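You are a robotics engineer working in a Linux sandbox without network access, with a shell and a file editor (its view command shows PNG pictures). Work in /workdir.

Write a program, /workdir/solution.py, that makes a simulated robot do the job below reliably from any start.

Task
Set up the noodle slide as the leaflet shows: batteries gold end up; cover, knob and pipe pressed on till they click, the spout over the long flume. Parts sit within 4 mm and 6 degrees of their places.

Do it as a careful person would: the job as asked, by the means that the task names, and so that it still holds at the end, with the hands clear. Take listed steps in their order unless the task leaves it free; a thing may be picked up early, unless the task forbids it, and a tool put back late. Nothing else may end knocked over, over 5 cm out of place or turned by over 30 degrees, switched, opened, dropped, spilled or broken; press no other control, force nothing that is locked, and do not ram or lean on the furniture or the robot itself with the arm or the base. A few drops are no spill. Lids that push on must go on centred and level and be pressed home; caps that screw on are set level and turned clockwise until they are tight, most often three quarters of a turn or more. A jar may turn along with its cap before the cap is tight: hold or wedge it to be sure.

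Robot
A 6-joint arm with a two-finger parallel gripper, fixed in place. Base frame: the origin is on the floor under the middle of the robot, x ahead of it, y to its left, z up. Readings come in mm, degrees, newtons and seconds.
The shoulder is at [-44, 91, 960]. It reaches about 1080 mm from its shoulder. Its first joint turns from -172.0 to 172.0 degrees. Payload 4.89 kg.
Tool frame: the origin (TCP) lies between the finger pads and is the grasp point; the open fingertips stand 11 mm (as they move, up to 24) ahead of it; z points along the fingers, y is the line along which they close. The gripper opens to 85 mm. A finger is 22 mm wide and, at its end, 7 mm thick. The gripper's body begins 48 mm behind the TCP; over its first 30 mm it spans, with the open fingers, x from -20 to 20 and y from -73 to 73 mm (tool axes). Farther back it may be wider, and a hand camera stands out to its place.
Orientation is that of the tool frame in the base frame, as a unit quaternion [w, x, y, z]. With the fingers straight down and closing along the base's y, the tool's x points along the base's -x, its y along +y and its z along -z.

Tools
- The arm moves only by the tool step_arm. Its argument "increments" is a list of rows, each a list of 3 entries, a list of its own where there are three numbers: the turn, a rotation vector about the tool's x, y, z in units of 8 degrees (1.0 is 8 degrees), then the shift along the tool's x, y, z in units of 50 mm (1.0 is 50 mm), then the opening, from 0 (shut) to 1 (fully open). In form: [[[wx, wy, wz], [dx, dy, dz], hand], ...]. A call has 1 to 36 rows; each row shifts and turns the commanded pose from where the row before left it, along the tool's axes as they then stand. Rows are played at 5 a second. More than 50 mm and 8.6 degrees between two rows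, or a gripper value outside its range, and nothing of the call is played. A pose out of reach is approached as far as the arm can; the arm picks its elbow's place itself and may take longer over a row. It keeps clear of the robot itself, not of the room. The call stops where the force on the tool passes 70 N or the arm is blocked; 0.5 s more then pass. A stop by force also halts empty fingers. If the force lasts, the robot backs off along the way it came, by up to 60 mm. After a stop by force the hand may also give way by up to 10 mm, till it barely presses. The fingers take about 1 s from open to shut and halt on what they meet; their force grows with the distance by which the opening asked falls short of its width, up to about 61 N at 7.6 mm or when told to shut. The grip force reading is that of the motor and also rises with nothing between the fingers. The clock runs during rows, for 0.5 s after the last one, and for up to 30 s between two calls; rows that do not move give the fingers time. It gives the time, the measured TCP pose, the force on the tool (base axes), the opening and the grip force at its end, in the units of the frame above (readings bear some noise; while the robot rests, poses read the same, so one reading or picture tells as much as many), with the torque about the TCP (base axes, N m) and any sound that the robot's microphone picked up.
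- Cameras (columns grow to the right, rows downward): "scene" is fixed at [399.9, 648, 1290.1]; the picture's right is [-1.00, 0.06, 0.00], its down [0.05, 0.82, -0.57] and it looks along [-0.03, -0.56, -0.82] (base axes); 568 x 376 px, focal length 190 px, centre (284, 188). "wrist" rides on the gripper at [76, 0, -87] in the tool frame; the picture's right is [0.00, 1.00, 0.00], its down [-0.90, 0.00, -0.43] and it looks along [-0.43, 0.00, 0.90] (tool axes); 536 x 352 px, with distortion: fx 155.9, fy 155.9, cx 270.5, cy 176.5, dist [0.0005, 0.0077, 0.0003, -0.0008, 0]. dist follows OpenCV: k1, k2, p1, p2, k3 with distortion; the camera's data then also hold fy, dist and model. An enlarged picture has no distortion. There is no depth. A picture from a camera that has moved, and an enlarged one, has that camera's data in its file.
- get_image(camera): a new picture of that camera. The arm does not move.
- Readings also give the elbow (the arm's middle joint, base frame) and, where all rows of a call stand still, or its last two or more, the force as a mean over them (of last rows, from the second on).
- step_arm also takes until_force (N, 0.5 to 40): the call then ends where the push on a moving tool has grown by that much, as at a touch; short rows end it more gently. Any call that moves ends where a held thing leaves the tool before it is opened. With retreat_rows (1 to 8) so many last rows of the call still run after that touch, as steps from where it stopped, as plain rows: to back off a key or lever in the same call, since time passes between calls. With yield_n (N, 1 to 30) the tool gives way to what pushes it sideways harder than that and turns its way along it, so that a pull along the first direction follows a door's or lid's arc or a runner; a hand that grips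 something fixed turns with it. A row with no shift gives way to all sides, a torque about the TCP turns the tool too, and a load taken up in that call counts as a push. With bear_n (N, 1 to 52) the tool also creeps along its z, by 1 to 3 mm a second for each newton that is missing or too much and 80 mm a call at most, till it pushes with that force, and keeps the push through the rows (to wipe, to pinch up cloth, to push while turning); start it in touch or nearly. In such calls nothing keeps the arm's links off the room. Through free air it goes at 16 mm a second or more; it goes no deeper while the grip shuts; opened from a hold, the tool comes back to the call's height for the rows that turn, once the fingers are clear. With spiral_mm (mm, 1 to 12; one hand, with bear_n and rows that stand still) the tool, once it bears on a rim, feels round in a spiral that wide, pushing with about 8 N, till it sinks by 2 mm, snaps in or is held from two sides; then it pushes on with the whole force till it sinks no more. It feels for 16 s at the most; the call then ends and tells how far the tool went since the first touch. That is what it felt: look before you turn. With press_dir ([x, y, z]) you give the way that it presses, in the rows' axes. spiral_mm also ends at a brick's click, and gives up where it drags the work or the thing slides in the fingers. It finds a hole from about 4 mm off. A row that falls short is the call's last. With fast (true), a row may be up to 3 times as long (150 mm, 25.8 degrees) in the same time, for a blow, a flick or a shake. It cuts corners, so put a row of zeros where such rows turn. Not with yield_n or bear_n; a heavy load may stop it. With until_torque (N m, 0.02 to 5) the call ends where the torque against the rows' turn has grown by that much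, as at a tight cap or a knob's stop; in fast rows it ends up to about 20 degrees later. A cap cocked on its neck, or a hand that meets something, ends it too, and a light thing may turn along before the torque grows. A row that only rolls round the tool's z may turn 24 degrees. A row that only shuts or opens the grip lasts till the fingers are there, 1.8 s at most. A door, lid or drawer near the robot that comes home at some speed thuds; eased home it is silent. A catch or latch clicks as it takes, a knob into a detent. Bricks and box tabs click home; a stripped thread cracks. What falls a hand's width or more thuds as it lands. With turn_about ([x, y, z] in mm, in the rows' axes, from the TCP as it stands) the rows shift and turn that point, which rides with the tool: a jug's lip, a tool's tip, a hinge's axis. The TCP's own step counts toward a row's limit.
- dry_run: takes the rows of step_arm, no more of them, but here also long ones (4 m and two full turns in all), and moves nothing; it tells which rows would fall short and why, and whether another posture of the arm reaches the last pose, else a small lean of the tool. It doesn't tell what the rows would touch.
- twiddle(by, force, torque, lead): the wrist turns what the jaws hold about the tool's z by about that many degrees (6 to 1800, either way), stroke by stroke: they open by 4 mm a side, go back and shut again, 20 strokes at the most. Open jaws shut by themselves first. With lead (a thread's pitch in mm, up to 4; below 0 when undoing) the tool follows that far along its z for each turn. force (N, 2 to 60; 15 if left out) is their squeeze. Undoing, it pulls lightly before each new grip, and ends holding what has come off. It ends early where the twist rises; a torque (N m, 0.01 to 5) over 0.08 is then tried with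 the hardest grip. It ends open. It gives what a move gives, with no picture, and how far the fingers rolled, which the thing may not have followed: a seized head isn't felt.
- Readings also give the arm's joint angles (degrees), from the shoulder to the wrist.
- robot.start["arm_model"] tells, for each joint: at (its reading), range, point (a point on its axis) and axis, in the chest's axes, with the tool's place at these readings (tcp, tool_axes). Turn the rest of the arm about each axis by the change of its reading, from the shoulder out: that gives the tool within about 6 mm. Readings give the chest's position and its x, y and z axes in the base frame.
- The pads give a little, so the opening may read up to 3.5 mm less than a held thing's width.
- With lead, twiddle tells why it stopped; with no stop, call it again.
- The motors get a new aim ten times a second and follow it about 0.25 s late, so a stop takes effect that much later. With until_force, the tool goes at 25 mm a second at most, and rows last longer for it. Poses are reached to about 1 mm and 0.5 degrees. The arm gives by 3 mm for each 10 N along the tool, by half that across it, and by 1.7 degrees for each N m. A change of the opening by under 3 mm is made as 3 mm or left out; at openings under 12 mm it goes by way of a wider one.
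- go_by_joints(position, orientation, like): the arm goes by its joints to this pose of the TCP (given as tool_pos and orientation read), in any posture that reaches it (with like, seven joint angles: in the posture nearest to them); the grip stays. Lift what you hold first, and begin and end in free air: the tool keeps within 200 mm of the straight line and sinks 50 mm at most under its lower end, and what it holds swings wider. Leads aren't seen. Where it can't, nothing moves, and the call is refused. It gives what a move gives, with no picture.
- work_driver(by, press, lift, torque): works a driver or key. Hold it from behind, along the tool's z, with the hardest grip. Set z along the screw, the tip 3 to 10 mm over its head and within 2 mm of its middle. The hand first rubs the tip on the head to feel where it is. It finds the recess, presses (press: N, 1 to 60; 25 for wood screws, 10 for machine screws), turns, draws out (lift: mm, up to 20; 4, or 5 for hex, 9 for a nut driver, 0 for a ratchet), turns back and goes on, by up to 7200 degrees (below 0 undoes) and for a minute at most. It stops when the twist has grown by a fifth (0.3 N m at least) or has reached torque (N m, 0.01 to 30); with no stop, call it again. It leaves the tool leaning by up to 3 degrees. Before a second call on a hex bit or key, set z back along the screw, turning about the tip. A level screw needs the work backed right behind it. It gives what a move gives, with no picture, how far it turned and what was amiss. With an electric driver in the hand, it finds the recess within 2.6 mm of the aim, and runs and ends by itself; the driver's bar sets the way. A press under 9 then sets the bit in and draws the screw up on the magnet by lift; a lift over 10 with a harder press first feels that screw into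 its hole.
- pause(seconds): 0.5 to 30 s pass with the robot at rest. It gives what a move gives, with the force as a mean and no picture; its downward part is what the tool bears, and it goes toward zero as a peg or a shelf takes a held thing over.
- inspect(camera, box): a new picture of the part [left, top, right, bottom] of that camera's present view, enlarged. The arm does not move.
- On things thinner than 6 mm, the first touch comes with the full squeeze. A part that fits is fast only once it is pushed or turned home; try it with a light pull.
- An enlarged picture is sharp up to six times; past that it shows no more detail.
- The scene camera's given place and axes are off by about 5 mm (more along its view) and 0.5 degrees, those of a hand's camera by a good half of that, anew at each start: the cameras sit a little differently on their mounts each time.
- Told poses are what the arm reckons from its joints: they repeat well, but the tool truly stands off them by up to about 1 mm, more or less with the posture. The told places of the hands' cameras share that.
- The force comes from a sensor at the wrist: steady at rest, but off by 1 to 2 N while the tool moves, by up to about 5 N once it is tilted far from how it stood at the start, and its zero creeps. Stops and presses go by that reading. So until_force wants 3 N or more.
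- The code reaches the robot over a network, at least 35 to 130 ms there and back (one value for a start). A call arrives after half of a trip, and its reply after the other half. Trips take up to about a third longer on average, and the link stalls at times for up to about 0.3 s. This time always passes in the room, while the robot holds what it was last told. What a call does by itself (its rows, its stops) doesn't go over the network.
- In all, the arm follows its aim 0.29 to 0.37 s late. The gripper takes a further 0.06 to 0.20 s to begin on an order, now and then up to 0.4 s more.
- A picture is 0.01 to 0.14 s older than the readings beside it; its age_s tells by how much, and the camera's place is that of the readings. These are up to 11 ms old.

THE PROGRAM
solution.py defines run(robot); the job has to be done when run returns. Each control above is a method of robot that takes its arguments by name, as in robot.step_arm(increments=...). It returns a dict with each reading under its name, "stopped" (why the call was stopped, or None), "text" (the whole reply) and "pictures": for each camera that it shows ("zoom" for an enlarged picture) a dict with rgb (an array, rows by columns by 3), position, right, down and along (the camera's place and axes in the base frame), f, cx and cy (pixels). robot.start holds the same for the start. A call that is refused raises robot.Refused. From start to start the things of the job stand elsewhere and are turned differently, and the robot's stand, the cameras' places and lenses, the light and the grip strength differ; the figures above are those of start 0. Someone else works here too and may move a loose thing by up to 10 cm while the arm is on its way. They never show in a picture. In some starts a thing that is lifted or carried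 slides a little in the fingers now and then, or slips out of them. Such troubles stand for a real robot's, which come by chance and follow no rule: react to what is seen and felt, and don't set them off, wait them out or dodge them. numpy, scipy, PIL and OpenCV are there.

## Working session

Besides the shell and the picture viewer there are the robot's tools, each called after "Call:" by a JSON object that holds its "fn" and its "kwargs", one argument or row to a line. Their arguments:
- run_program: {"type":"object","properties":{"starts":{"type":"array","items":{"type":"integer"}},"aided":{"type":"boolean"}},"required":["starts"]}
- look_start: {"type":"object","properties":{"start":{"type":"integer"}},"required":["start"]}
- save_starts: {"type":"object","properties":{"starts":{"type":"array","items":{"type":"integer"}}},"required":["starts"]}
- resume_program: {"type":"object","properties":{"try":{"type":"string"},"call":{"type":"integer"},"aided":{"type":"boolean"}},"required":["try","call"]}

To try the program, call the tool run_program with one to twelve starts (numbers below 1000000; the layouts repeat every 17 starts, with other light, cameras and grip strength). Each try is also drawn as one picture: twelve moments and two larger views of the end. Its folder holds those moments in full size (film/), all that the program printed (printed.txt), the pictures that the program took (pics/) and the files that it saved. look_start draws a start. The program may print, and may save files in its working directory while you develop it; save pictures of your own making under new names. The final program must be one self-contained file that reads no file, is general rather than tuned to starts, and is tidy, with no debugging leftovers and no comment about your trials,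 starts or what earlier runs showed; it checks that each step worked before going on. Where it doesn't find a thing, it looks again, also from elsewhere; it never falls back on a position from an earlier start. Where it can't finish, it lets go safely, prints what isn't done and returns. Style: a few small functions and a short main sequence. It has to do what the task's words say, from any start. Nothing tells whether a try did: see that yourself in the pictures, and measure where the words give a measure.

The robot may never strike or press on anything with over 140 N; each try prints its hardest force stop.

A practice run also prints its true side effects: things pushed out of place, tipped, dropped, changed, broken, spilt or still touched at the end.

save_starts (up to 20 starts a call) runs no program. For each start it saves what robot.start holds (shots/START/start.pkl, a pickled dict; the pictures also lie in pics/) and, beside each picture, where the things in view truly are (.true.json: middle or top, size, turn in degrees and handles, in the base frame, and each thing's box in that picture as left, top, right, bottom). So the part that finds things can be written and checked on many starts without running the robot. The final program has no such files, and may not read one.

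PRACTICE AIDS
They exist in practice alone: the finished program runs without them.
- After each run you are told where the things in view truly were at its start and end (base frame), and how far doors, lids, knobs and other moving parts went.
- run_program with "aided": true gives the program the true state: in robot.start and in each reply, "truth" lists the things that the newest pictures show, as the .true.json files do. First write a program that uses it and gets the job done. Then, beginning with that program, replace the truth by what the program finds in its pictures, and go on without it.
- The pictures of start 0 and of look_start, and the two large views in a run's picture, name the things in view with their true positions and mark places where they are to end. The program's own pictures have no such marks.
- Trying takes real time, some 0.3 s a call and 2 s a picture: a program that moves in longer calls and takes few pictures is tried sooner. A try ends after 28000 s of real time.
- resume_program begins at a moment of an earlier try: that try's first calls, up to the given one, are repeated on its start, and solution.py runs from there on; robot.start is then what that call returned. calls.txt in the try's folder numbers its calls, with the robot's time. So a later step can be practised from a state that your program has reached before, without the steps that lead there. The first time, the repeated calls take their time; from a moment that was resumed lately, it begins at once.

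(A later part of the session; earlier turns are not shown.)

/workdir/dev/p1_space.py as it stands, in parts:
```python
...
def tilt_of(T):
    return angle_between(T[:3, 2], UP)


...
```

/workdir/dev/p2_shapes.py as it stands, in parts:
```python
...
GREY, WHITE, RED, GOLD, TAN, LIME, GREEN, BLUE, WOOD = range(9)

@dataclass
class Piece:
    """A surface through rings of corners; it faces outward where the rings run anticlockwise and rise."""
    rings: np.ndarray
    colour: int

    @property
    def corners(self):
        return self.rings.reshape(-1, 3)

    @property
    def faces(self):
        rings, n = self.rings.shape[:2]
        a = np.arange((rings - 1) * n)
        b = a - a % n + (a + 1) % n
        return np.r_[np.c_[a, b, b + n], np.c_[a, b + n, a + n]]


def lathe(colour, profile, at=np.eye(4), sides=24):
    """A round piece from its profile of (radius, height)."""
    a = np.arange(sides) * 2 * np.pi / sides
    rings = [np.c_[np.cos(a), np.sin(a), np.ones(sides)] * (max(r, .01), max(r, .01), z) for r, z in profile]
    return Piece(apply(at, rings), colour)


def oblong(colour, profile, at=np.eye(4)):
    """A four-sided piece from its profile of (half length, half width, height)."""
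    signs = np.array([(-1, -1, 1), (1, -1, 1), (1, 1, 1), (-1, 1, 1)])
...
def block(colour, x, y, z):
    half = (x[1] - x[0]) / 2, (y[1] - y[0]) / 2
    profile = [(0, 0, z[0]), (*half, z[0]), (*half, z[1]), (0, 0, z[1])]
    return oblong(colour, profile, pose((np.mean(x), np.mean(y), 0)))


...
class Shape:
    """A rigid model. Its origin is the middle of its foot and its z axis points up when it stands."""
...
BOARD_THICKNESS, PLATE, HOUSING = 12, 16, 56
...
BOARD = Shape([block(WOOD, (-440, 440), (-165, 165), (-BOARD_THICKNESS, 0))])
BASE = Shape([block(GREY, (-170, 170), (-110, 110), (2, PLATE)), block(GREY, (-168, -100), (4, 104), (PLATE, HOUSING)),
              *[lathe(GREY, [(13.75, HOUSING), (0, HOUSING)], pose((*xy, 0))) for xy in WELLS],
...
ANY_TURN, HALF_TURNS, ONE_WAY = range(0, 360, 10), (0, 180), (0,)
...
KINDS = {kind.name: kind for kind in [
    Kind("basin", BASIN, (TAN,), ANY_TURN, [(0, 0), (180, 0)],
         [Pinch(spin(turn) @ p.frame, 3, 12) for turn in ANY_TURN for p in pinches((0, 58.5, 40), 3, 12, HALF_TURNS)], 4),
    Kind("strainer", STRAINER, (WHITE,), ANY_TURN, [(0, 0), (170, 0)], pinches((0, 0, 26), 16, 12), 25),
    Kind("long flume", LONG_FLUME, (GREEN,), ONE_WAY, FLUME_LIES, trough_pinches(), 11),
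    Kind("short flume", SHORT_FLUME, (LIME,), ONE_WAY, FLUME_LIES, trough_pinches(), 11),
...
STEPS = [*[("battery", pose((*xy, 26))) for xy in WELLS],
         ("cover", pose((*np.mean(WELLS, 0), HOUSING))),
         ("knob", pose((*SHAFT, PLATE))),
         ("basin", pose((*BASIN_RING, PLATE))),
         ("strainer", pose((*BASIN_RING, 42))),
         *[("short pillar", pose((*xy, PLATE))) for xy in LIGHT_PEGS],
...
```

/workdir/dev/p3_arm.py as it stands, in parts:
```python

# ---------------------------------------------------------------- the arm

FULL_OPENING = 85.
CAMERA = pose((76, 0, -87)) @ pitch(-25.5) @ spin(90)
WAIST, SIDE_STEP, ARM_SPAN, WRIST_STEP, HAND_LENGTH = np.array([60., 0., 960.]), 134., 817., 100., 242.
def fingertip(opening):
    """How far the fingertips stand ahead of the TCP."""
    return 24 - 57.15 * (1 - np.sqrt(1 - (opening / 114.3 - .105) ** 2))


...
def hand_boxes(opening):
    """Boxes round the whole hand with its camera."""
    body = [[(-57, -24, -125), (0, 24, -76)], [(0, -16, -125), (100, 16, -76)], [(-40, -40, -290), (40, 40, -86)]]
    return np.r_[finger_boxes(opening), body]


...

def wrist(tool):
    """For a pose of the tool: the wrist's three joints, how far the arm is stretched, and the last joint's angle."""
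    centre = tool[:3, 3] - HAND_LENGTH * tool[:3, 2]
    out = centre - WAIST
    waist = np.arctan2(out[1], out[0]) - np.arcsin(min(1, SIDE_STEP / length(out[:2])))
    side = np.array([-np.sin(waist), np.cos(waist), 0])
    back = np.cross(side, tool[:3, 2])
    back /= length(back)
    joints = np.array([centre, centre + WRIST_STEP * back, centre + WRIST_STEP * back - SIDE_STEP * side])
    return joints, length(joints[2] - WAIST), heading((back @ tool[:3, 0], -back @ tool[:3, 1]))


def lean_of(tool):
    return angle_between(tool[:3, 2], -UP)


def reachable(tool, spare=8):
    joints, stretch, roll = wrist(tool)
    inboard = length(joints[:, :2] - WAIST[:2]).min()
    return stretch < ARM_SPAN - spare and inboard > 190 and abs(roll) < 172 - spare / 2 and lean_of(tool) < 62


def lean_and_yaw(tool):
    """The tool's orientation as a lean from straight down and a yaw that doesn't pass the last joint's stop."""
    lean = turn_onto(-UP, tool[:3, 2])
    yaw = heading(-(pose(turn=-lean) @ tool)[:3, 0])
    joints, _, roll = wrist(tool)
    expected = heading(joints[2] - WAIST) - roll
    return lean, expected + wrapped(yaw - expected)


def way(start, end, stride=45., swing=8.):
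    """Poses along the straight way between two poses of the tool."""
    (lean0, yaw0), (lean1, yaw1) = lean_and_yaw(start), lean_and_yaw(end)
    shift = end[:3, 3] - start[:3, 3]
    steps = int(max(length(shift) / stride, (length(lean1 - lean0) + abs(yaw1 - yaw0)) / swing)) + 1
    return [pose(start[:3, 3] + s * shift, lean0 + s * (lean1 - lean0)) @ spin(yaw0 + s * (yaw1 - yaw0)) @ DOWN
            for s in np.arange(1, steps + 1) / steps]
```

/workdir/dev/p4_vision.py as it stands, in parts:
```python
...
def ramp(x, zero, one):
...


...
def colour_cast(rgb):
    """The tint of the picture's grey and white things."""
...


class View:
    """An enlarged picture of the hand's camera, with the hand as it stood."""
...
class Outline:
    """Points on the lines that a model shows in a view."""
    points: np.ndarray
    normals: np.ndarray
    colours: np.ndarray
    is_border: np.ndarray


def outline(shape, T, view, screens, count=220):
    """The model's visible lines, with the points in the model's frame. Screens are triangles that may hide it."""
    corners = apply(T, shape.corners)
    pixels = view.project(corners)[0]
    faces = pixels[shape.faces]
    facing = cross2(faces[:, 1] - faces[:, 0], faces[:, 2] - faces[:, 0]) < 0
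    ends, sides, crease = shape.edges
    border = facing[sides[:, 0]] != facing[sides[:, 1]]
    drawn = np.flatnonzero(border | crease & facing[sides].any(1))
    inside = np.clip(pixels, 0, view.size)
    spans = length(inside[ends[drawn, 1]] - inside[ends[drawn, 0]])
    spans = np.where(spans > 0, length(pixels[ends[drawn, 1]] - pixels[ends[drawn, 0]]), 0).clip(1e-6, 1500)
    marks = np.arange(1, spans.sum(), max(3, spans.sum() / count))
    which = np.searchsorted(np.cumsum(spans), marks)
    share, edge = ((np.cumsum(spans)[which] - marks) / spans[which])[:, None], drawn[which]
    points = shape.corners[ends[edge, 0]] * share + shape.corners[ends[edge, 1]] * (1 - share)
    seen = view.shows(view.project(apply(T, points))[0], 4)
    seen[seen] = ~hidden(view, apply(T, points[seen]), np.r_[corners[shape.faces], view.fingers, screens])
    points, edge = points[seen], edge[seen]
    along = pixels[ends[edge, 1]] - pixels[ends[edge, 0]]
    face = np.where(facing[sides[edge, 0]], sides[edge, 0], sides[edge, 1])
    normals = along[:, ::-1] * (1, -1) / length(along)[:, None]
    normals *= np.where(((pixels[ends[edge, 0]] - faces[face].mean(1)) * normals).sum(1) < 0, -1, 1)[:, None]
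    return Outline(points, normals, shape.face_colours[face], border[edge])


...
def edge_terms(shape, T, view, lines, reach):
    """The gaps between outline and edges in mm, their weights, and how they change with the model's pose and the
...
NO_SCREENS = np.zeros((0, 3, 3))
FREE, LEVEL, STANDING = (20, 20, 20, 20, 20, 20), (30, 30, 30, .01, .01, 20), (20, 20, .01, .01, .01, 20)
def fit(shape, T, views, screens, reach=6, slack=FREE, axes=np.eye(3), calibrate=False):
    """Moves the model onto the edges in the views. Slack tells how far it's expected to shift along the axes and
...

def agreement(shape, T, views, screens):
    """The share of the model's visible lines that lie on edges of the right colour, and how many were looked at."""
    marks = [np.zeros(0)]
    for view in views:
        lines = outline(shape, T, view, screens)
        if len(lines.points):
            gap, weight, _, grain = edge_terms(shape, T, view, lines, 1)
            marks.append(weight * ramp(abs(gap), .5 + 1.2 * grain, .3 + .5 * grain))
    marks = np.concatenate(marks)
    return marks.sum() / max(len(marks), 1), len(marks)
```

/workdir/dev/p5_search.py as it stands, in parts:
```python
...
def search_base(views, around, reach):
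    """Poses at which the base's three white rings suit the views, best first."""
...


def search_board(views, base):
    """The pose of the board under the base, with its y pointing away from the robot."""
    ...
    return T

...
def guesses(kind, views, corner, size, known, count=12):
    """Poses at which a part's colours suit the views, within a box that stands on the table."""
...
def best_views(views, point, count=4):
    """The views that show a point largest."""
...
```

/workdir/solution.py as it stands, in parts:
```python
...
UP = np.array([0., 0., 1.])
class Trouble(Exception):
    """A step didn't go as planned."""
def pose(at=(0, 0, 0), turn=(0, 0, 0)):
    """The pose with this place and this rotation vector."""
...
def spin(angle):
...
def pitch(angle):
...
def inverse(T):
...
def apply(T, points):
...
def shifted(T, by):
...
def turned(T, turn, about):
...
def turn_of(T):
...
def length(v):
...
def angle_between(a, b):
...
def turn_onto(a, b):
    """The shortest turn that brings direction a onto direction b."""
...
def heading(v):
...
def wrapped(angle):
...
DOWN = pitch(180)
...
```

View /workdir/v.png

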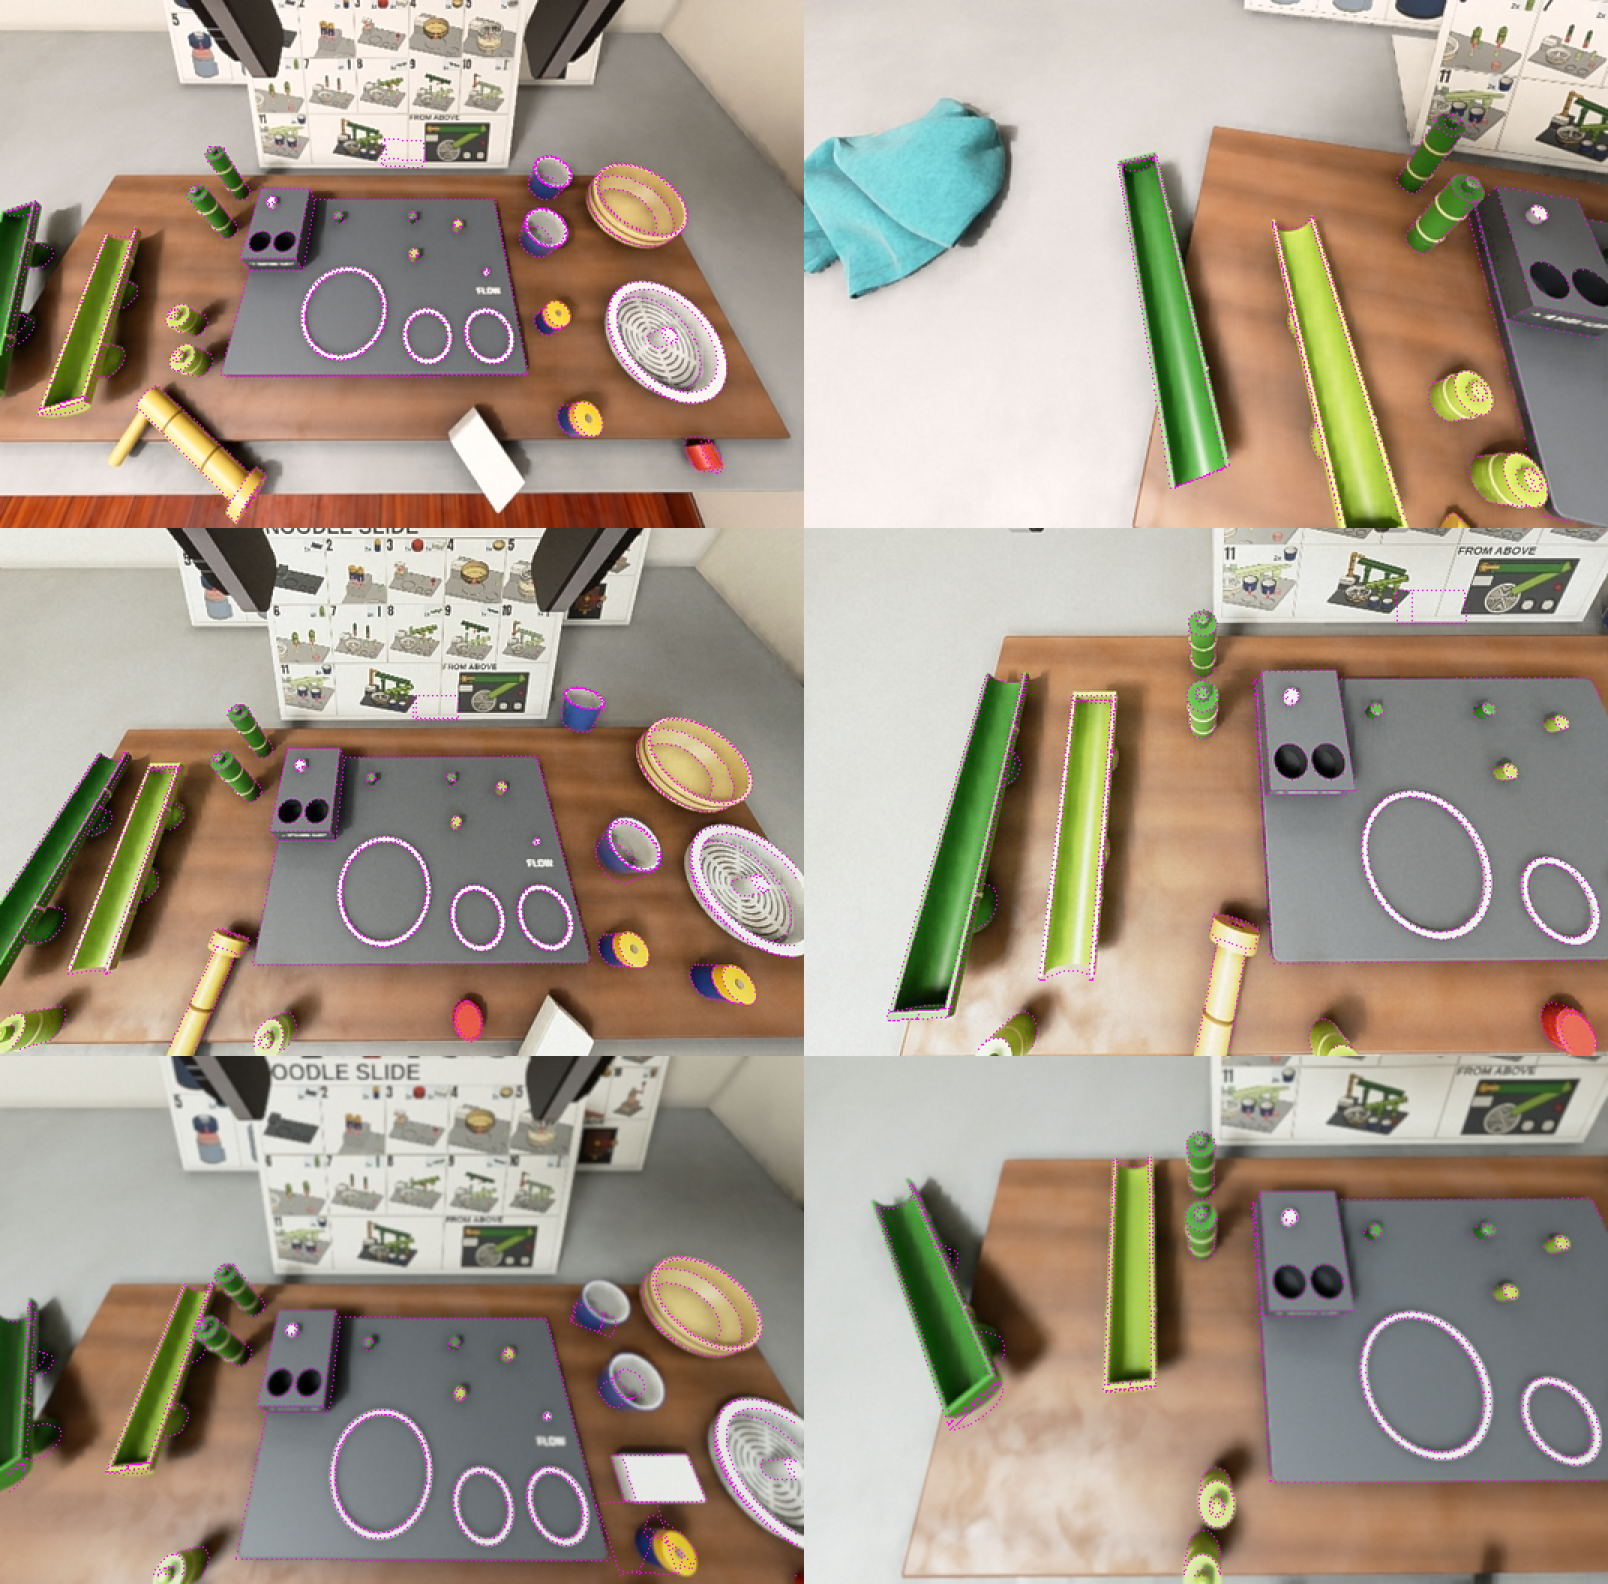

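```bash
cd /workdir; ls runs/009_start11 runs/009_start11/film | head -30; cd dev; python3 - <<'E'
s=open('p3_arm.py').read()
s=s[:s.index('def wrist(tool)')]
s=s.replace("# ---------------------------------------------------------------- the arm","# ---------------------------------------------------------------- the arm's shape and reach")
s+='''def wrist(tool):
    """For a pose of the tool: the wrist's three joints, the direction of the arm's pitch axes, and the roll."""
    centre = tool[:3, 3] - HAND_LENGTH * tool[:3, 2]
    out = centre - WAIST
    waist = np.arctan2(out[1], out[0]) - np.arcsin(min(1, SIDE_STEP / length(out[:2])))
    side = np.array([-np.sin(waist), np.cos(waist), 0])
    back = np.cross(side, tool[:3, 2])
    back /= length(back)
    joints = np.array([centre, centre + WRIST_STEP * back, centre + WRIST_STEP * back - SIDE_STEP * side])
    return joints, side, heading((back @ tool[:3, 0], -back @ tool[:3, 1]))


def roll_of(tool):
    return wrist(tool)[2]


def lean_of(tool):
    return np.degrees(np.arccos(np.clip(-tool[..., 2, 2], -1, 1)))


def reachable(tool, spare=12):
    joints, side, roll = wrist(tool)
    inboard = length(joints[:, :2] - WAIST[:2]).min()
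    return (length(joints[2] - WAIST) < ARM_SPAN - spare and inboard > 180 + spare and abs(roll) < 172 - spare
            and abs(side @ tool[:3, 2]) < .85 - spare / 200)


def within_reach(tool):
    """The pose, shifted toward the robot or away from it as far as the arm needs."""
    outward = spin(heading(tool[:3, 3] - WAIST))[:3, 0]
    nearest_first = (shifted(tool, outward * shift) for shift in sorted(range(-300, 301, 10), key=abs))
    return next((T for T in nearest_first if reachable(T, 4)), tool)


def backed(tool, distance):
    return tool @ pose((0, 0, -distance))


def lean_and_yaw(tool):
    """The tool's orientation as a lean from straight down and a yaw that doesn't pass the last joint's stop."""
    lean = turn_onto(-UP, tool[:3, 2])
    yaw = heading(-(pose(turn=-lean) @ tool)[:3, 0])
    _, side, roll = wrist(tool)
    expected = heading(side) - 90 - roll
    return lean, expected + wrapped(yaw - expected)


def way(start, end, stride=30., swing=6.):
    """Poses along the straight way between two poses of the tool."""
    (lean0, yaw0), (lean1, yaw1) = lean_and_yaw(start), lean_and_yaw(end)
    shift = end[:3, 3] - start[:3, 3]
    steps = int(max(length(shift) / stride, (length(lean1 - lean0) + abs(yaw1 - yaw0)) / swing)) + 1
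    return [pose(start[:3, 3] + s * shift, lean0 + s * (lean1 - lean0)) @ spin(yaw0 + s * (yaw1 - yaw0)) @ DOWN
            for s in np.arange(1, steps + 1) / steps]
'''
open('p3_arm.py','w').write(s)

s=open('p4_vision.py').read()
s=s.replace('''    is_border: np.ndarray
''','''    is_border: np.ndarray
    spacing: float
''')
s=s.replace('''    marks = np.arange(1, spans.sum(), max(3, spans.sum() / count))
''','''    spacing = max(3, spans.sum() / count)
    marks = np.arange(1, spans.sum(), spacing)
''').replace("shape.face_colours[face], border[edge])","shape.face_colours[face], border[edge], spacing)")
s=s[:s.index('def agreement')]+'''@dataclass
class Match:
    """How well a model suits the views at a pose: the share of its visible lines that lie on edges of the right
    colour, and the length of those lines in mm a view."""
    pose: np.ndarray
    share: float
    seen: float

    @property
    def worth(self):
        return (self.share - .3) * self.seen ** .5


def match(shape, T, views, screens):
    found = seen = 0
    for view in views:
        lines = outline(shape, T, view, screens)
        if len(lines.points):
            gap, weight, _, grain = edge_terms(shape, T, view, lines, 1)
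            found += lines.spacing * grain @ (weight * ramp(abs(gap), .5 + 1.2 * grain, .3 + .5 * grain))
            seen += lines.spacing * grain.sum()
    return Match(T, found / max(seen, 1), seen / max(len(views), 1))


def fitted(shape, T, views, screens, *options):
    return match(shape, fit(shape, T, views, screens, *options), views, screens)
'''
open('p4_vision.py','w').write(s)
s=open('p2_shapes.py').read()
s=s.replace('''BASE = Shape(''','''LEAFLET = Shape([block(WHITE, (-214, 214), (0, 4), (-14, 292))])
BASE = Shape(''')
open('p2_shapes.py','w').write(s)
E
cat > p6_robot.py <<'E'


# ---------------------------------------------------------------- the robot's controls

class Arm:
    """The robot's controls in terms of poses, with its newest readings."""

    def __init__(self, robot):
        self.robot, self.asked, self.clicks = robot, FULL_OPENING, 0
        self.lens = robot.start["pictures"]["wrist"]
        self.mount, self.cast = np.eye(4), None
        self.note(robot.start)

    def note(self, reply):
        w, x, y, z = reply["orientation"]
        self.tool = pose(reply["tool_pos"], Rotation.from_quat([x, y, z, w]).as_rotvec(degrees=True))
        self.opening, self.force = reply["gripper_width"], np.array(reply.get("mean force", reply["force"]))
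        self.clicks += "snap" in str(reply.get("heard"))

    def play(self, poses, **options):
        """Goes through the poses. Tells why the robot stopped, if it did."""
        steps = [inverse(a) @ b for a, b in zip([self.tool, *poses], poses)]
        rows = [[(turn_of(step) / 8).tolist(), (step[:3, 3] / 50).tolist(), self.asked / FULL_OPENING] for step in steps]
        for first in range(0, len(rows), 36):
            try:
                reply = self.robot.step_arm(increments=rows[first:first + 36], **options)
            except self.robot.Refused as refusal:
                raise Trouble(f"a move was refused: {refusal}") from refusal
            self.note(reply)
            if reply["stopped"]:
                return reply["stopped"]
        return None

    def move(self, *goals):
        """Goes through free air by way of the goals, and comes to rest at the last."""
        for _ in range(3):
            poses = [T for a, b in zip([self.tool, *goals], goals) for T in way(a, b, 45, 8)]
            stop = self.play(poses + poses[-1:] * 2)
            if stop:
                raise Trouble(f"the arm {stop}")
            goals = goals[-1:]
            off = length(self.tool[:3, 3] - goals[0][:3, 3])
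            if off < 2:
                return
        if off > 6:
            raise Trouble("the arm fell short of its pose")

    def feel(self, goal, force=4, stride=2):
        """Creeps to the goal or till it touches something. Tells whether it did."""
        stop = self.play(way(self.tool, goal, stride), until_force=force)
        if stop and "the force on the tool changed" not in stop:
            raise Trouble(f"the arm {stop}")
        return bool(stop)

    def feel_round(self):
        """Bears down lightly and circles till what the hand holds sinks in."""
        self.play([self.tool] * 3, bear_n=10, spiral_mm=4, press_dir=(-UP @ self.tool[:3, :3]).tolist())

    def grip(self, opening):
        self.asked = float(np.clip(opening, 0, FULL_OPENING))
        self.play([self.tool])

    def rest(self):
        self.play([self.tool] * 2)

    def view(self, point, half):
        """A picture that reaches at least half to each side of the point, as far as the camera allows."""
        whole = np.array(self.lens["rgb"].shape[1::-1])
        local = apply(inverse(self.tool @ CAMERA), point)
        zoom = self.lens["f"] / max(local[2], 20)
        size = whole / 2 * np.clip(2 * half * zoom / whole[1], 1 / 6, 1)
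        centre = np.clip(local[:2] * zoom + (self.lens["cx"], self.lens["cy"]), size, whole - size)
        box = np.r_[centre - size, centre + size].clip(0, np.tile(whole, 2)).tolist()
        picture = self.robot.inspect(camera="wrist", box=box)["pictures"]["zoom"]
        if self.cast is None:
            self.cast = colour_cast(picture["rgb"])
        return View(picture, self.tool, self.opening, self.mount, self.cast)


# ---------------------------------------------------------------- what is where

# In the board's frame: the table, the board, the side wall, the leaflets at the back, and the room that parts take up.
FURNITURE = np.array([[(-1500, -205, -800), (700, 900, -BOARD_THICKNESS)], [(-440, -165, -50), (440, 165, 0)],
                      [(650, -1500, -800), (900, 900, 1500)], [(-450, 375, -50), (450, 900, 290)]])
PARTS_SPACE = np.array([[(-640, -250, -BOARD_THICKNESS), (520, 220, 158)]])
LEAFLET_PLACE, LEAFLET_STAND = pose((0, 184, 0), (-30, 0, 0)), np.array([[(-216, 0, -20), (216, 250, 295)]])
LATTICE = np.array(list(product(np.linspace(0, 1, 4), np.linspace(0, 1, 3), np.linspace(0, 1, 8))))


def gap_between(points, boxes, limit=30.):
    """How far the points keep off the boxes, up to the limit."""
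    points = points[((points > boxes.min((0, 1)) - limit) & (points < boxes.max((0, 1)) + limit)).all(1)]
    gaps = [np.maximum(low - points, points - high).max(1).min(initial=limit) for low, high in boxes]
    return min(gaps)


@dataclass(eq=False)
class Part:
    """A part lies at its pose or is held, with hold as the tool's pose in its frame. With neither it is lost, and
    was last known to be near its trace."""
    kind: Kind
    pose: np.ndarray = None
    hold: np.ndarray = None
    trace: np.ndarray = None
    seat: np.ndarray = None
    has_clicked: bool = False

    @property
    def middle(self):
        return apply(self.pose, self.kind.shape.middle)

    def lose(self, trace):
        self.pose, self.hold, self.trace = None, None, trace


class Room:
    """The robot and all that it knows of its surroundings."""

    def __init__(self, robot):
        self.arm = Arm(robot)
        self.parts = [Part(kind) for kind in KINDS.values() for name, _ in STEPS if name == kind.name]
        self.installed = []
        self.base = self.board = None

    @property
    def held(self):
        return next((part for part in self.parts if part.hold is not None), None)

    @property
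    def lost(self):
        return [part for part in self.parts if part.pose is None and part.hold is None]

    def shift_base(self, T):
        for part in self.installed:
            part.pose = T @ inverse(self.base) @ part.pose
        self.base = T

    def things(self, but=None):
        found = [(part.kind.shape, part.pose) for part in self.parts if part.pose is not None and part is not but]
        return found + [(BASE, self.base)] * (but is not BASE and self.base is not None)

    def screens(self, but=None, colours=range(9)):
        """The triangles of all things but one."""
        things = self.things(but) + [(LEAFLET, self.board @ LEAFLET_PLACE)]
        if self.held and self.held is not but:
            things.append((self.held.kind.shape, self.arm.tool @ inverse(self.held.hold)))
        return np.vstack([apply(T, shape.corners)[shape.faces[np.isin(shape.face_colours, colours)]] for shape, T in things])

    def clearance(self, T, boxes, but=None):
        """How far boxes, given in the frame T, keep off the furniture and all things but one."""
        points = apply(T, (boxes[:, :1] + LATTICE * (boxes[:, 1:] - boxes[:, :1])).reshape(-1, 3))
        solid = np.r_[FURNITURE, PARTS_SPACE] if self.lost else FURNITURE
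        gaps = [gap_between(apply(inverse(self.board), points), solid),
                gap_between(apply(inverse(self.board @ LEAFLET_PLACE), points), LEAFLET_STAND)]
        for shape, at in self.things(but):
            local = inverse(T) @ at
            if gap_between(apply(local, [shape.middle]), boxes, 500) < shape.radius + 30:
                gaps.append(gap_between(apply(local, shape.skin), boxes))
        return min(gaps)

    def hand_clearance(self, tool, opening, but=None, loaded=False):
        joints = apply(inverse(tool), wrist(tool)[0])
        boxes = np.r_[hand_boxes(opening), np.stack([joints - 58, joints + 58], 1)]
        if loaded and self.held:
            corners = apply(inverse(self.held.hold), self.held.kind.shape.corners)
            boxes = np.r_[boxes, [[corners.min(0), corners.max(0)]]]
        return self.clearance(tool, boxes, but)

    def travel(self, goal):
        """Takes the hand to the goal on the lowest way that is clear."""
        start, opening = self.arm.tool, max(self.arm.opening, self.arm.asked)
        for height in min(start[2, 3], goal[2, 3]) + np.arange(0, 400, 20):
            first, last = (shifted(T, UP * max(0, height - T[2, 3])) for T in (start, goal))
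            route = [within_reach(T) for T in [first, *way(first, last)]]
            if all(self.hand_clearance(T, opening, loaded=True) > 18 for T in route):
                return self.arm.move(route[0], *route, route[-1], goal)
        raise Trouble("no clear way for the hand")
E
cat > p7_look.py <<'E'


# ---------------------------------------------------------------- looking

SURE = .42
SIGHT = pitch(8) @ DOWN @ pose(-CAMERA[:3, 3])
CLOSE_LOOKS = [(-60, 55), (0, 85), (60, 55)]


def ray(azimuth, slope):
    return (spin(azimuth) @ pitch(slope))[:3, 0]


def sighting(point, direction, distance, yaw):
    """The tool's pose at which the camera looks along a direction at a point, past the fingers."""
    return pose(point - direction * distance, turn_onto(-UP, direction)) @ spin(yaw) @ SIGHT


def viewpoint(room, point, wanted, distance, taken):
    """The free pose from which the camera sees the point most nearly as wanted, and otherwise than before."""
    directions = [wanted] + [ray(azimuth, slope) for azimuth in range(0, 360, 20) for slope in (80, 68, 56, 44)]
    directions = [d for d in directions if all(angle_between(d, point - view.camera[:3, 3]) > 20 for view in taken)]
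    options = [(angle_between(d, wanted) / 10 + 4 * abs(far - 1) + abs(yaw) / 40, d, distance * far, yaw)
               for d, far, yaw in product(directions, (1, .8, 1.25, 1.6), (0, -40, 40))]
    for _, direction, far, yaw in sorted(options, key=lambda option: option[0]):
        tool = sighting(point, direction, far, yaw)
        if reachable(tool) and room.hand_clearance(tool, FULL_OPENING) > 25:
            return tool
    raise Trouble("no place to look from")


def look(room, point, half, looks, distance):
    """Views of a point, one for each (azimuth, slope) of the looks."""
    views = []
    room.arm.asked = FULL_OPENING
    for azimuth, slope in looks:
        room.travel(viewpoint(room, point, ray(azimuth, slope), distance, views))
        views.append(room.arm.view(point, half))
    return views


def varied(looks, attempt):
    """The looks as they are at first, and from other sides at later attempts."""
    return [(azimuth + (0, 35, -35)[attempt % 3], slope - 8 * (attempt % 2)) for azimuth, slope in looks]


def spot_base(room):
    """Finds the base from high above, and takes the board to lie under it."""
    arm = room.arm
    for ahead, aside in [(600, 200), (600, -100), (600, 450), (750, 200), (480, 200)]:
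        around = np.array([ahead, aside, 745.])
        high = within_reach(sighting(around, ray(0, 78), 500, 0))
        arm.move(within_reach(shifted(arm.tool, UP * max(0, high[2, 3] - arm.tool[2, 3]))), high)
        views = [arm.view(around, 330)]
        best = max((fitted(BASE, T, views, NO_SCREENS, 8, LEVEL) for T in search_base(views, around, 350)),
                   key=lambda found: found.worth)
        if best.share > SURE:
            room.base, room.board = best.pose, pose(best.pose[:3, 3]) @ spin(-90)
            return views
    raise Trouble("the base isn't to be seen")


def calibrate(room):
    """Measures the base, and with it how the camera truly sits on the hand."""
    views = spot_base(room)
    for attempt in range(3):
        looks = varied([(0, 45), (70, 55), (150, 75), (0, 85), (-120, 75), (-70, 55)], attempt)
        views += look(room, room.base[:3, 3] + UP * 20, 140, looks, 380)
        for reach in (12, 3):
            room.base = fit(BASE, room.base, views, NO_SCREENS, reach, LEVEL, calibrate=True)
        if match(BASE, room.base, views, NO_SCREENS).share > .55:
            room.arm.mount = inverse(views[0].told) @ views[0].camera
            return
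        views = spot_base(room)
    raise Trouble("the base can't be measured")


def survey(room, attempt):
    """Views of the whole board, which is measured in them."""
    views = []
    for station, along in enumerate((440, 220, 0, -220, -460)):
        looks = varied([(0, 88), (0, 58)], attempt)[::(-1) ** station]
        views += look(room, apply(room.board, (along, -25, 10)), 240, looks, 430)
    board = fitted(BOARD, search_board(views, room.base), views, room.screens(), 8, STANDING)
    if board.share > SURE:
        room.board = board.pose
    return views


def levelled(room, part, found, views):
    """The match, made exact where the part stands upright on the table or the board."""
    T = found.pose
    rise = min(room.board[2, 3] - T[2, 3] - np.array([0, BOARD_THICKNESS]), key=abs)
    if tilt_of(T) > 4.5 or abs(rise) > 3.5:
        return found
    upright = shifted(turned(T, turn_onto(T[:3, 2], UP), T[:3, 3]), UP * rise)
    level = fitted(part.kind.shape, upright, views, room.screens(part), 3, STANDING)
    return level if level.share > found.share - .08 else found


def best_match(room, part, views, box, expected=()):
    """The best match for a part within a box of the board's frame, or None."""
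    kind, screens = part.kind, room.screens(part)
    alike = [*kind.colours, *{GOLD: [TAN], TAN: [GOLD]}.get(kind.colours[0], [])]
    starts = [*expected, *guesses(kind, views, room.board @ pose(box[0]), box[1] - box[0], room.screens(part, alike))]
    matches = [fitted(kind.shape, T, best_views(views, apply(T, kind.shape.middle)), screens, 8) for T in starts]
    best = max(matches, key=lambda found: found.worth, default=None)
    if best is None or best.share < SURE:
        return None
    return levelled(room, part, best, best_views(views, apply(best.pose, kind.shape.middle)))


def box_round(room, point, half):
    x, y, _ = apply(inverse(room.board), point)
    return np.array([(x - half, y - half, -BOARD_THICKNESS), (x + half, y + half, 220)])


def find_lost(room):
    """Looks for the lost parts, near their traces and over the whole board in turn."""
    for attempt in range(6):
        if not room.lost:
            return
        trace = room.lost[0].trace
        if attempt % 2 == 0 and trace is not None:
            around = np.r_[trace[:2], room.board[2, 3] + 25]
            views, box = look(room, around, 180, varied(CLOSE_LOOKS, attempt // 2), 380), box_round(room, around, 200)
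        else:
            views, box = survey(room, attempt), PARTS_SPACE[0]
        check_others(room, views)
        for part in room.lost:
            found = best_match(room, part, views, box)
            part.pose = found and found.pose
    if room.lost:
        raise Trouble(f"the {room.lost[0].kind.name} isn't to be found")


def check_others(room, views, but=None):
    """Measures the loose parts in view again; those that aren't where they were count as lost."""
    for part in room.parts:
        if part.pose is None or part is but or part in room.installed:
            continue
        showing = best_views(views, part.middle)
        if len(showing) > 1 and match(part.kind.shape, part.pose, showing, room.screens(part)).share < SURE:
            found = fitted(part.kind.shape, part.pose, showing, room.screens(part), 6)
            if found.share > SURE:
                part.pose = found.pose
            elif found.seen > part.kind.shape.radius * 3:
                part.lose(part.middle)


def check_base(room, views):
    """Measures the base again, and searches for it if it isn't where it was. Tells whether it was."""
    found = fitted(BASE, room.base, views, room.screens(BASE), 4, (8, 8, .7, .01, .01, 3))
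    if found.share > SURE:
        room.shift_base(found.pose)
    return found.share > SURE


def find_base(room):
    for attempt in range(3):
        views = look(room, room.base[:3, 3], 240, varied(CLOSE_LOOKS, attempt), 450)
        starts = [room.base, *search_base(views, room.base[:3, 3], 130)]
        best = max((fitted(BASE, T, views, NO_SCREENS, 8, LEVEL) for T in starts), key=lambda found: found.worth)
        if best.share > .3:
            room.shift_base(best.pose)
            if check_base(room, views):
                return
    raise Trouble("the base isn't to be found")


def misfit(room, part):
    """How far a part is off its seat, in mm and in degrees."""
    error = inverse(room.base @ part.seat) @ part.pose
    twist = 0 if part.kind.spins == ANY_TURN else min(abs(wrapped(heading(error[:3, 0]) - s)) for s in part.kind.spins)
    middle = (0, 0, part.kind.shape.middle[2])
    return length(apply(error, middle) - middle), max(tilt_of(error), twist)


def is_seated(room, part):
    distance, angle = misfit(room, part)
    return distance < 3 and angle < 3.5


def locate(room, part, attempt):
    """Measures a part from close by, and checks what lies round it."""
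    find_lost(room)
    shape, is_on_base = part.kind.shape, misfit(room, part)[0] < 30
    half = shape.radius + (50 if is_on_base else 100)
    views = look(room, part.middle, half, varied(CLOSE_LOOKS, attempt), max(280, 2.2 * half))
    if is_on_base and not check_base(room, views):
        find_base(room)
        raise Trouble("the base has been moved")
    check_others(room, views, part)
    found = fitted(shape, part.pose, views, room.screens(part), 4, (5, 5, 5, 4, 4, 4))
    if not (is_on_base and found.share > SURE):
        found = best_match(room, part, views, box_round(room, part.middle, 60), [part.pose])
    if found is None:
        part.lose(part.middle)
    else:
        part.pose = found.pose
    if room.lost:
        raise Trouble(f"the {room.lost[0].kind.name} isn't where it was")
E
cat > p8_job.py <<'E'


# ---------------------------------------------------------------- choosing grasps and places

HOVER = 50


@dataclass
class Grasp:
    """Hold is the tool's pose in the part's frame, and slant its angle to the part's axis."""
    hold: np.ndarray
    width: float
    slant: float
    cost: float


@cache
def grasps(kind):
    found = []
    for pinch, slant, share in product(kind.pinches, range(-135, 136, 15), (1, .5, .1)):
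        hold = backed(pinch.frame @ pitch(slant) @ DOWN, fingertip(pinch.width) - pinch.depth * share)
        found.append(Grasp(hold, pinch.width, abs(slant), pinch.cost + 4 * (1 - share)))
    return found


class Planner:
    """Weighs grasps and places for one part while nothing moves. A cost is infinite where the hand doesn't fit."""

    def __init__(self, room, part):
        self.room, self.part, self.rooms = room, part, {}

    def room_at(self, tool, width):
        """The cost of coming to a pose with open fingers, or of leaving it, and the best opening for that."""
        key = (tool.round(2) + 0).tobytes(), width
        if key not in self.rooms:
            options = [(np.inf, width)]
            if reachable(tool) and reachable(backed(tool, HOVER)):
                for play in (10, 6, 3.5):
                    opening = min(width + 2 * play, FULL_OPENING)
                    stages = [(0, opening), (0, width), (HOVER / 2, opening), (HOVER, opening)]
                    gap = min(self.room.hand_clearance(backed(tool, back), w, self.part) for back, w in stages)
                    if gap > 1.2:
                        options.append((.3 * (10 - play) + max(0, 7 - gap) ** 2 / 6 + (roll_of(tool) / 130) ** 2, opening))
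                    if gap > 7 or gap < -8:
                        break
            self.rooms[key] = min(options)
        return self.rooms[key]

    def fits_hand(self, grasp):
        skin = apply(inverse(grasp.hold), self.part.kind.shape.skin)
        stages = [(0, grasp.width + 5), (0, grasp.width + 20), (15, grasp.width + 12), (30, grasp.width + 12)]
        return all(gap_between(skin + UP * back, hand_boxes(min(w, FULL_OPENING))) > .5 for back, w in stages)

    @cached_property
    def seats(self):
        return [self.room.base @ self.part.seat @ spin(turn) for turn in self.part.kind.spins]

    @cached_property
    def free_spots(self):
        """Points on the board with room for the part, the roomy and near ones first."""
        room, shape = self.room, self.part.kind.shape
        half, near = length(shape.corners[:, :2]).max(), self.part.middle if self.part.hold is None else room.arm.tool[:3, 3]
        box = np.array([[(-half, -half, 32), (half, half, 200)]])
        spots = [room.board @ pose((x, y, 0)) for x in range(-400, 401, 40) for y in range(-120, 121, 40)
                 if max(abs(x) - 440, abs(y) - 165) < -min(half, 50) - 20]
        low = box - [(0, 0, 30), (0, 0, 0)]
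        skins = np.vstack([apply(T, thing.skin[::3]) for thing, T in room.things(self.part)])
        gaps = [gap_between(apply(inverse(T), skins), low, 60) for T in spots]
        costs = [length(T[:3, 3] - near) / 100 + (60 - gap) / 20 for T, gap in zip(spots, gaps)]
        return [spots[i][:3, 3] for i in np.argsort(costs) if gaps[i] > 12]

    def to_seat(self, hold, width):
        """The cost, goal and opening for seating the part with this hold."""
        if lean_of(self.seats[0] @ hold) > 33:
            return np.inf, None, width
        lift = UP * (self.part.kind.lead + 15)
        goals = [goal for goal in self.seats if reachable(shifted(goal @ hold, lift))]
        options = [(*self.room_at(goal @ hold, width), goal) for goal in goals]
        cost, opening, goal = min(options, key=lambda option: option[0], default=(np.inf, width, None))
        return cost, goal, opening

    def to_spot(self, hold, width):
        """The same for a free spot, where the part stands upright if the hold allows that, and else lies."""
        attitude = np.eye(4)
        if lean_of(hold) > 80:
            attitude = min((pose(turn=hold[:3, 1] * turn) for turn in (-90, 90)), key=lambda T: lean_of(T @ hold))
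            attitude = shifted(attitude, -UP * apply(attitude, self.part.kind.shape.corners)[:, 2].min())
        outward = heading((attitude @ hold)[:3, 2])
        for rank, spot in enumerate(self.free_spots[:40]):
            for turn in (0, 30, -30, 60, -60, 180):
                goal = pose(spot) @ spin(heading(spot - WAIST) - outward + turn) @ attitude
                cost, opening = self.room_at(goal @ hold, width)
                if cost < 6 + rank / 5 and reachable(shifted(goal @ hold, UP * 40)):
                    return cost + rank / 20, goal, opening
        return np.inf, None, width

    def best_grasp(self, options, onward):
        """The cheapest of the (cost, grasp) options together with what follows it, and its opening."""
        best, tried = (np.inf, None, None), 0
        for cost, grasp in sorted(options, key=lambda option: option[0]):
            if cost >= best[0] or tried > (40 if best[1] else 150):
                break
            extra, opening = self.room_at(self.part.pose @ grasp.hold, grasp.width)
            if cost + extra < best[0] and self.fits_hand(grasp):
                tried += 1
                total = cost + extra + onward(grasp.hold, grasp.width)[0]
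                best = min(best, (total, grasp, opening), key=lambda option: option[0])
        return best[1:]

    def grasp(self):
        """A grasp that can seat the part, or else one that can set it down better, and its opening."""
        every = grasps(self.part.kind)
        leans = lean_of(self.part.pose @ np.array([grasp.hold for grasp in every]))
        handy = [(grasp, lean) for grasp, lean in zip(every, leans) if lean < 58]
        grasp, opening = self.best_grasp([(g.cost + (lean / 15) ** 2 + g.slant / 4, g) for g, lean in handy
                                          if g.slant <= 30], self.to_seat)
        if grasp is None:
            grasp, opening = self.best_grasp([(g.cost + (lean / 25) ** 2 + (g.slant / 25) ** 2, g) for g, lean in handy],
                                             self.to_spot)
        if grasp is None:
            raise Trouble(f"no room to grip the {self.part.kind.name}")
        return grasp, opening


# ---------------------------------------------------------------- handling

def pick(room, part):
    arm, kind = room.arm, part.kind
    grasp, arm.asked = Planner(room, part).grasp()
    room.travel(backed(part.pose @ grasp.hold, HOVER))
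    views = [arm.view(part.middle, kind.shape.radius + 15)]
    found = fitted(kind.shape, part.pose, views, room.screens(part), 4, (3, 3, .1, .1, .1, 3))
    if found.share < SURE or length(apply(found.pose, kind.shape.middle) - part.middle) > 4:
        raise Trouble(f"the {kind.name} has moved")
    part.pose = found.pose
    tool = part.pose @ grasp.hold
    arm.move(backed(tool, HOVER - 10))
    opening = arm.asked
    if not arm.feel(tool, 6, 5):
        arm.grip(grasp.width - kind.squeeze)
        if abs(arm.opening - grasp.width + 1) < 3.5:
            part.pose, part.hold, part.has_clicked = None, inverse(part.pose) @ arm.tool, False
            return arm.move(*way(arm.tool, within_reach(shifted(arm.tool, UP * (kind.lead + 15))), 10))
    withdraw(arm, opening)
    raise Trouble(f"the fingers missed the {kind.name}")


def withdraw(arm, opening):
    arm.grip(opening)
    arm.move(*way(arm.tool, backed(arm.tool, HOVER), 12))


def measure_hold(room, part):
    """Measures how the part lies in the fingers, between which it can slide and swing."""
    arm, shape = room.arm, part.kind.shape
    expected, screens = arm.tool @ inverse(part.hold), room.screens(part)
    views = [arm.view(apply(expected, shape.middle), shape.radius + 15)]
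    options = views, screens, 6, (3, .5, 3, .5, 2, .5), arm.tool[:3, :3]
    found = fitted(shape, expected, *options)
    if found.share < .65:
        pads, across, along = apply(arm.tool, (0, 0, 12)), arm.tool[:3, 1], arm.tool[:3, 2]
        starts = [shifted(turned(expected, across * swing, pads), along * slide)
                  for swing in (-24, -12, -5, 0, 5, 12, 24) for slide in (0, 7)]
        other = max((fitted(shape, T, *options) for T in starts), key=lambda found: found.worth)
        found = other if other.share > found.share + .08 else found
    if found.share > SURE:
        part.hold = inverse(found.pose) @ arm.tool
    return found.share > SURE


def lower(room, part, goal, lead):
    """Lowers the held part onto its goal, feeling round if it meets a rim. Tells whether it got there."""
    arm = room.arm

    def height():
        return (arm.tool @ inverse(part.hold))[2, 3] - goal[2, 3] - 1.2 * part.kind.clicks

    arm.move(shifted(goal @ part.hold, UP * (lead + 8)))
    arm.feel(shifted(goal @ part.hold, UP * -6))
    if lead and height() > 2:
        arm.feel_round()
    return height() < 3.5


def release(room, part, opening):
    part.pose, part.hold = room.arm.tool @ inverse(part.hold), None
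    withdraw(room.arm, opening)


def deliver(room, part, may_seat):
    """Takes the held part to its seat, or to a free spot if it has to be gripped anew."""
    arm, goal, is_seat = room.arm, None, False
    for _ in range(4):
        planner, hovered = Planner(room, part), goal
        cost, goal, opening = planner.to_seat(part.hold, arm.opening) if may_seat else (np.inf, None, 0)
        is_seat = cost < np.inf
        if not is_seat:
            cost, goal, opening = planner.to_spot(part.hold, arm.opening)
        if cost == np.inf:
            raise Trouble(f"no room to set the {part.kind.name} down")
        if hovered is not None and length(goal[:3, 3] - hovered[:3, 3]) < 60:
            break
        room.travel(shifted(goal @ part.hold, UP * (part.kind.lead * is_seat + 20)))
        if not measure_hold(room, part):
            raise Trouble(f"the {part.kind.name} isn't to be seen in the fingers")
        if is_seat and not check_base(room, [arm.view(goal[:3, 3], 130)]):
            may_seat = False
    clicks, above = arm.clicks, arm.tool
    if not lower(room, part, goal, part.kind.lead * is_seat):
        arm.move(*way(arm.tool, above, 10))
        raise Trouble(f"the {part.kind.name} doesn't go down into its place")
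    part.has_clicked = is_seat and arm.clicks > clicks
    release(room, part, opening)


def press_home(room, part):
    """Presses on the part with the shut fingers, harder and harder and with no push to the side, till it clicks."""
    arm = room.arm
    top = apply(part.pose, UP * part.kind.shape.corners[:, 2].max())
    tools = [pose(top + UP * fingertip(0)) @ spin(turn) @ DOWN for turn in range(0, 360, 30)]
    tool = max(filter(reachable, tools), key=lambda T: room.hand_clearance(T, 0, part) - abs(roll_of(T)) / 50)
    arm.grip(0)
    room.travel(backed(tool, 25))
    arm.move(backed(tool, 6))
    unloaded, clicks = arm.force, arm.clicks
    arm.feel(backed(tool, -4))
    for push in range(8, 62, 4):
        arm.rest()
        if arm.clicks > clicks:
            break
        excess = arm.force - unloaded - UP * push
        arm.play([shifted(arm.tool, np.clip(excess * (.1, .1, .25), -2.5, 2.5))])
    arm.move(*way(arm.tool, backed(tool, 45), 8))
    part.has_clicked = arm.clicks > clicks


def recover(room):
    """After a trouble: notes a part that has left the fingers."""
    arm, part = room.arm, room.held
    if part:
        arm.rest()
        is_pinched = any(abs(arm.opening - pinch.width + 1) < 3.5 for pinch in part.kind.pinches)
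        if not (is_pinched and (arm.opening > 8 or measure_hold(room, part))):
            part.lose(arm.tool[:3, 3].copy())
            withdraw(arm, arm.opening + 20)


def install(room, name, seat):
    """Does one step of the leaflet, and repeats what went wrong till the part is seen in its seat."""
    find_lost(room)
    part = min((p for p in room.parts if p.kind.name == name and p not in room.installed), key=lambda p: p.middle[0])
    part.seat, troubles = seat, 0
    for _ in range(14):
        try:
            if room.held:
                deliver(room, part, may_seat=troubles % 3 != 2)
                continue
            locate(room, part, troubles)
            if is_seated(room, part) and part.kind.clicks and not part.has_clicked:
                press_home(room, part)
                if part.has_clicked:
                    continue
            elif is_seated(room, part):
                return room.installed.append(part)
            pick(room, part)
        except Trouble as trouble:
            print(f"{name}: {trouble}")
            troubles += 1
            recover(room)
    raise Trouble(f"the {name} couldn't be put in its place")


def run(robot):
    room = Room(robot)
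    try:
        calibrate(room)
        for name, seat in STEPS:
            install(room, name, seat)
        print("The noodle slide is set up.")
    except Trouble as trouble:
        print(f"Stopped, as {trouble}. Not done: {', '.join(name for name, _ in STEPS[len(room.installed):])}.")
E
cat > z_debug.py <<'E'


# ---- development logging
import pickle, time, traceback
_LOG=[]; _R={}; _SHOT=[]
def _t(): return '%4.0f'%_R.get('t',0)
def _f(T): return None if T is None else (T[:3,3].round(1).tolist(), 'yaw %.1f tilt %.1f'%(heading(T[:3,0]),tilt_of(T)))
def log(*a): _LOG.append(' '.join(map(str,(_t(),'c%d'%_R.get('n',0),*a))))
_note=Arm.note
def note(s,rep):
    _note(s,rep); _R['t']=rep['t']; _R['n']=_R.get('n',-1)+1; _R['rep']=rep
    if rep.get('heard'): log('   heard',rep['heard'],'F',rep['force'])
    if rep.get('stopped') and 'changed by as much' not in rep['stopped']: log('   stop',rep['stopped'],rep.get('the tool went since the first touch',''))
    if 'short' in rep['text'] and 'flume' not in rep['text']: log('   TEXT',rep['text'][:200])
Arm.note=note
_view=Arm.view
def view(s,p,h):
    insp=s.robot.inspect; got={}
    class R:
        def inspect(_,**k): got['r']=insp(**k); return got['r']
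    r=s.robot; s.robot=R()
    try: v=_view(s,p,h)
    finally: s.robot=r
    _R['n']+=1; z=dict(got['r']['pictures']['zoom']); z['rgb']=cv2.imencode('.jpg',z['rgb'],[cv2.IMWRITE_JPEG_QUALITY,97,cv2.IMWRITE_JPEG_SAMPLING_FACTOR,cv2.IMWRITE_JPEG_SAMPLING_FACTOR_444])[1]
    room=_R['room']
    z.update(T=s.tool,w=s.opening,mount=s.mount,cast=s.cast,tag=_R.get('tag'),t=_R['t'],state=(room.base,room.board,[(q.kind.name,q.pose,q.hold,q.seat,q in room.installed) for q in room.parts]))
    v.i=len(_SHOT); _SHOT.append(z); return v
Arm.view=view
def _wrap(name,after):
    f=globals()[name]
    def g(*a,**k):
        old=_R.get('tag'); t0=time.process_time(); n0=len(_SHOT)
        if name in('locate','pick','measure_hold','deliver','survey','calibrate','find_lost'): _R['tag']=name+' '+(a[1].kind.name if len(a)>1 and isinstance(a[1],Part) else '')
        try: r=f(*a,**k)
        finally: _R['tag']=old
        m=after(r,*a,**k)
        if m: log(name,m,'[%.0fs v%d]'%(time.process_time()-t0,n0)); 
        return r
    globals()[name]=g
_fitted=fitted
def fitted(*a):
    r=_fitted(*a); _R['last']=r; return r
def _sh(): return 'share %.2f'%_R['last'].share
_wrap('calibrate',lambda r,room:(_f(room.base),room.arm.mount[:3,3].round(1)))
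_wrap('best_match',lambda r,room,p,*a:(p.kind.name,r and (round(r.share,2),apply(r.pose,p.kind.shape.middle).round(1).tolist(),_f(r.pose)[1])))
_wrap('locate',lambda r,room,p,*a:(p.kind.name,_sh(),np.round(misfit(room,p),1).tolist()))
_wrap('pick',lambda r,room,p:(p.kind.name,_sh(),'lean %.0f slant %.0f roll %.0f w %.1f'%(lean_of(room.arm.tool),lean_of(p.hold),roll_of(room.arm.tool),room.arm.opening),_R.__setitem__('hold',p.hold)))
_wrap('measure_hold',lambda r,room,p:(r,_sh(),(inverse(_R['hold'])@p.hold)[:3,3].round(1).tolist(),turn_of(inverse(_R['hold'])@p.hold).round(1).tolist()))
_wrap('check_base',lambda r,room,v:(r,_sh(),_f(room.base)))
_wrap('lower',lambda r,room,p,goal,lead:(r,lead,((room.arm.tool@inverse(p.hold))[:3,3]-goal[:3,3]).round(1).tolist(),'lean %.0f'%lean_of(room.arm.tool)))
_wrap('press_home',lambda r,room,p:(p.kind.name,p.has_clicked))
_print=print
def print(*a): log('!!!',*a); _print(_t(),*a)
_init=Room.__init__
def init(s,r): _R['room']=s; _init(s,r)
Room.__init__=init
_run=run
def run(robot):
    try: _run(robot)
    except Exception: log(traceback.format_exc()); _print(traceback.format_exc()[-700:])
    finally:
        open('log.txt','w').write('\n'.join(_LOG)+'\n'); pickle.dump(_SHOT,open('views.pkl','wb')); _print('cpu %.0f, %d pictures'%(time.process_time(),len(_SHOT)))
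E
cat > mk.sh <<'E'
cd /workdir; cat dev/p[0-9]_*.py > solution.py; [ "$1" = final ] || cat dev/z_debug.py >> solution.py; python3 -m py_compile solution.py && wc -l solution.py
E
sh mk.sh
```

```text
runs/009_start11:
calls.txt
film
film.png
pics
printed.txt
solution.py

runs/009_start11/film:
00_0s.png
01_19s.png
02_40s.png
03_58s.png
04_76s.png
05_94s.png
06_106s.png
07_127s.png
08_151s.png
09_178s.png
10_213s.png
11_248s.png
1472 solution.py
```

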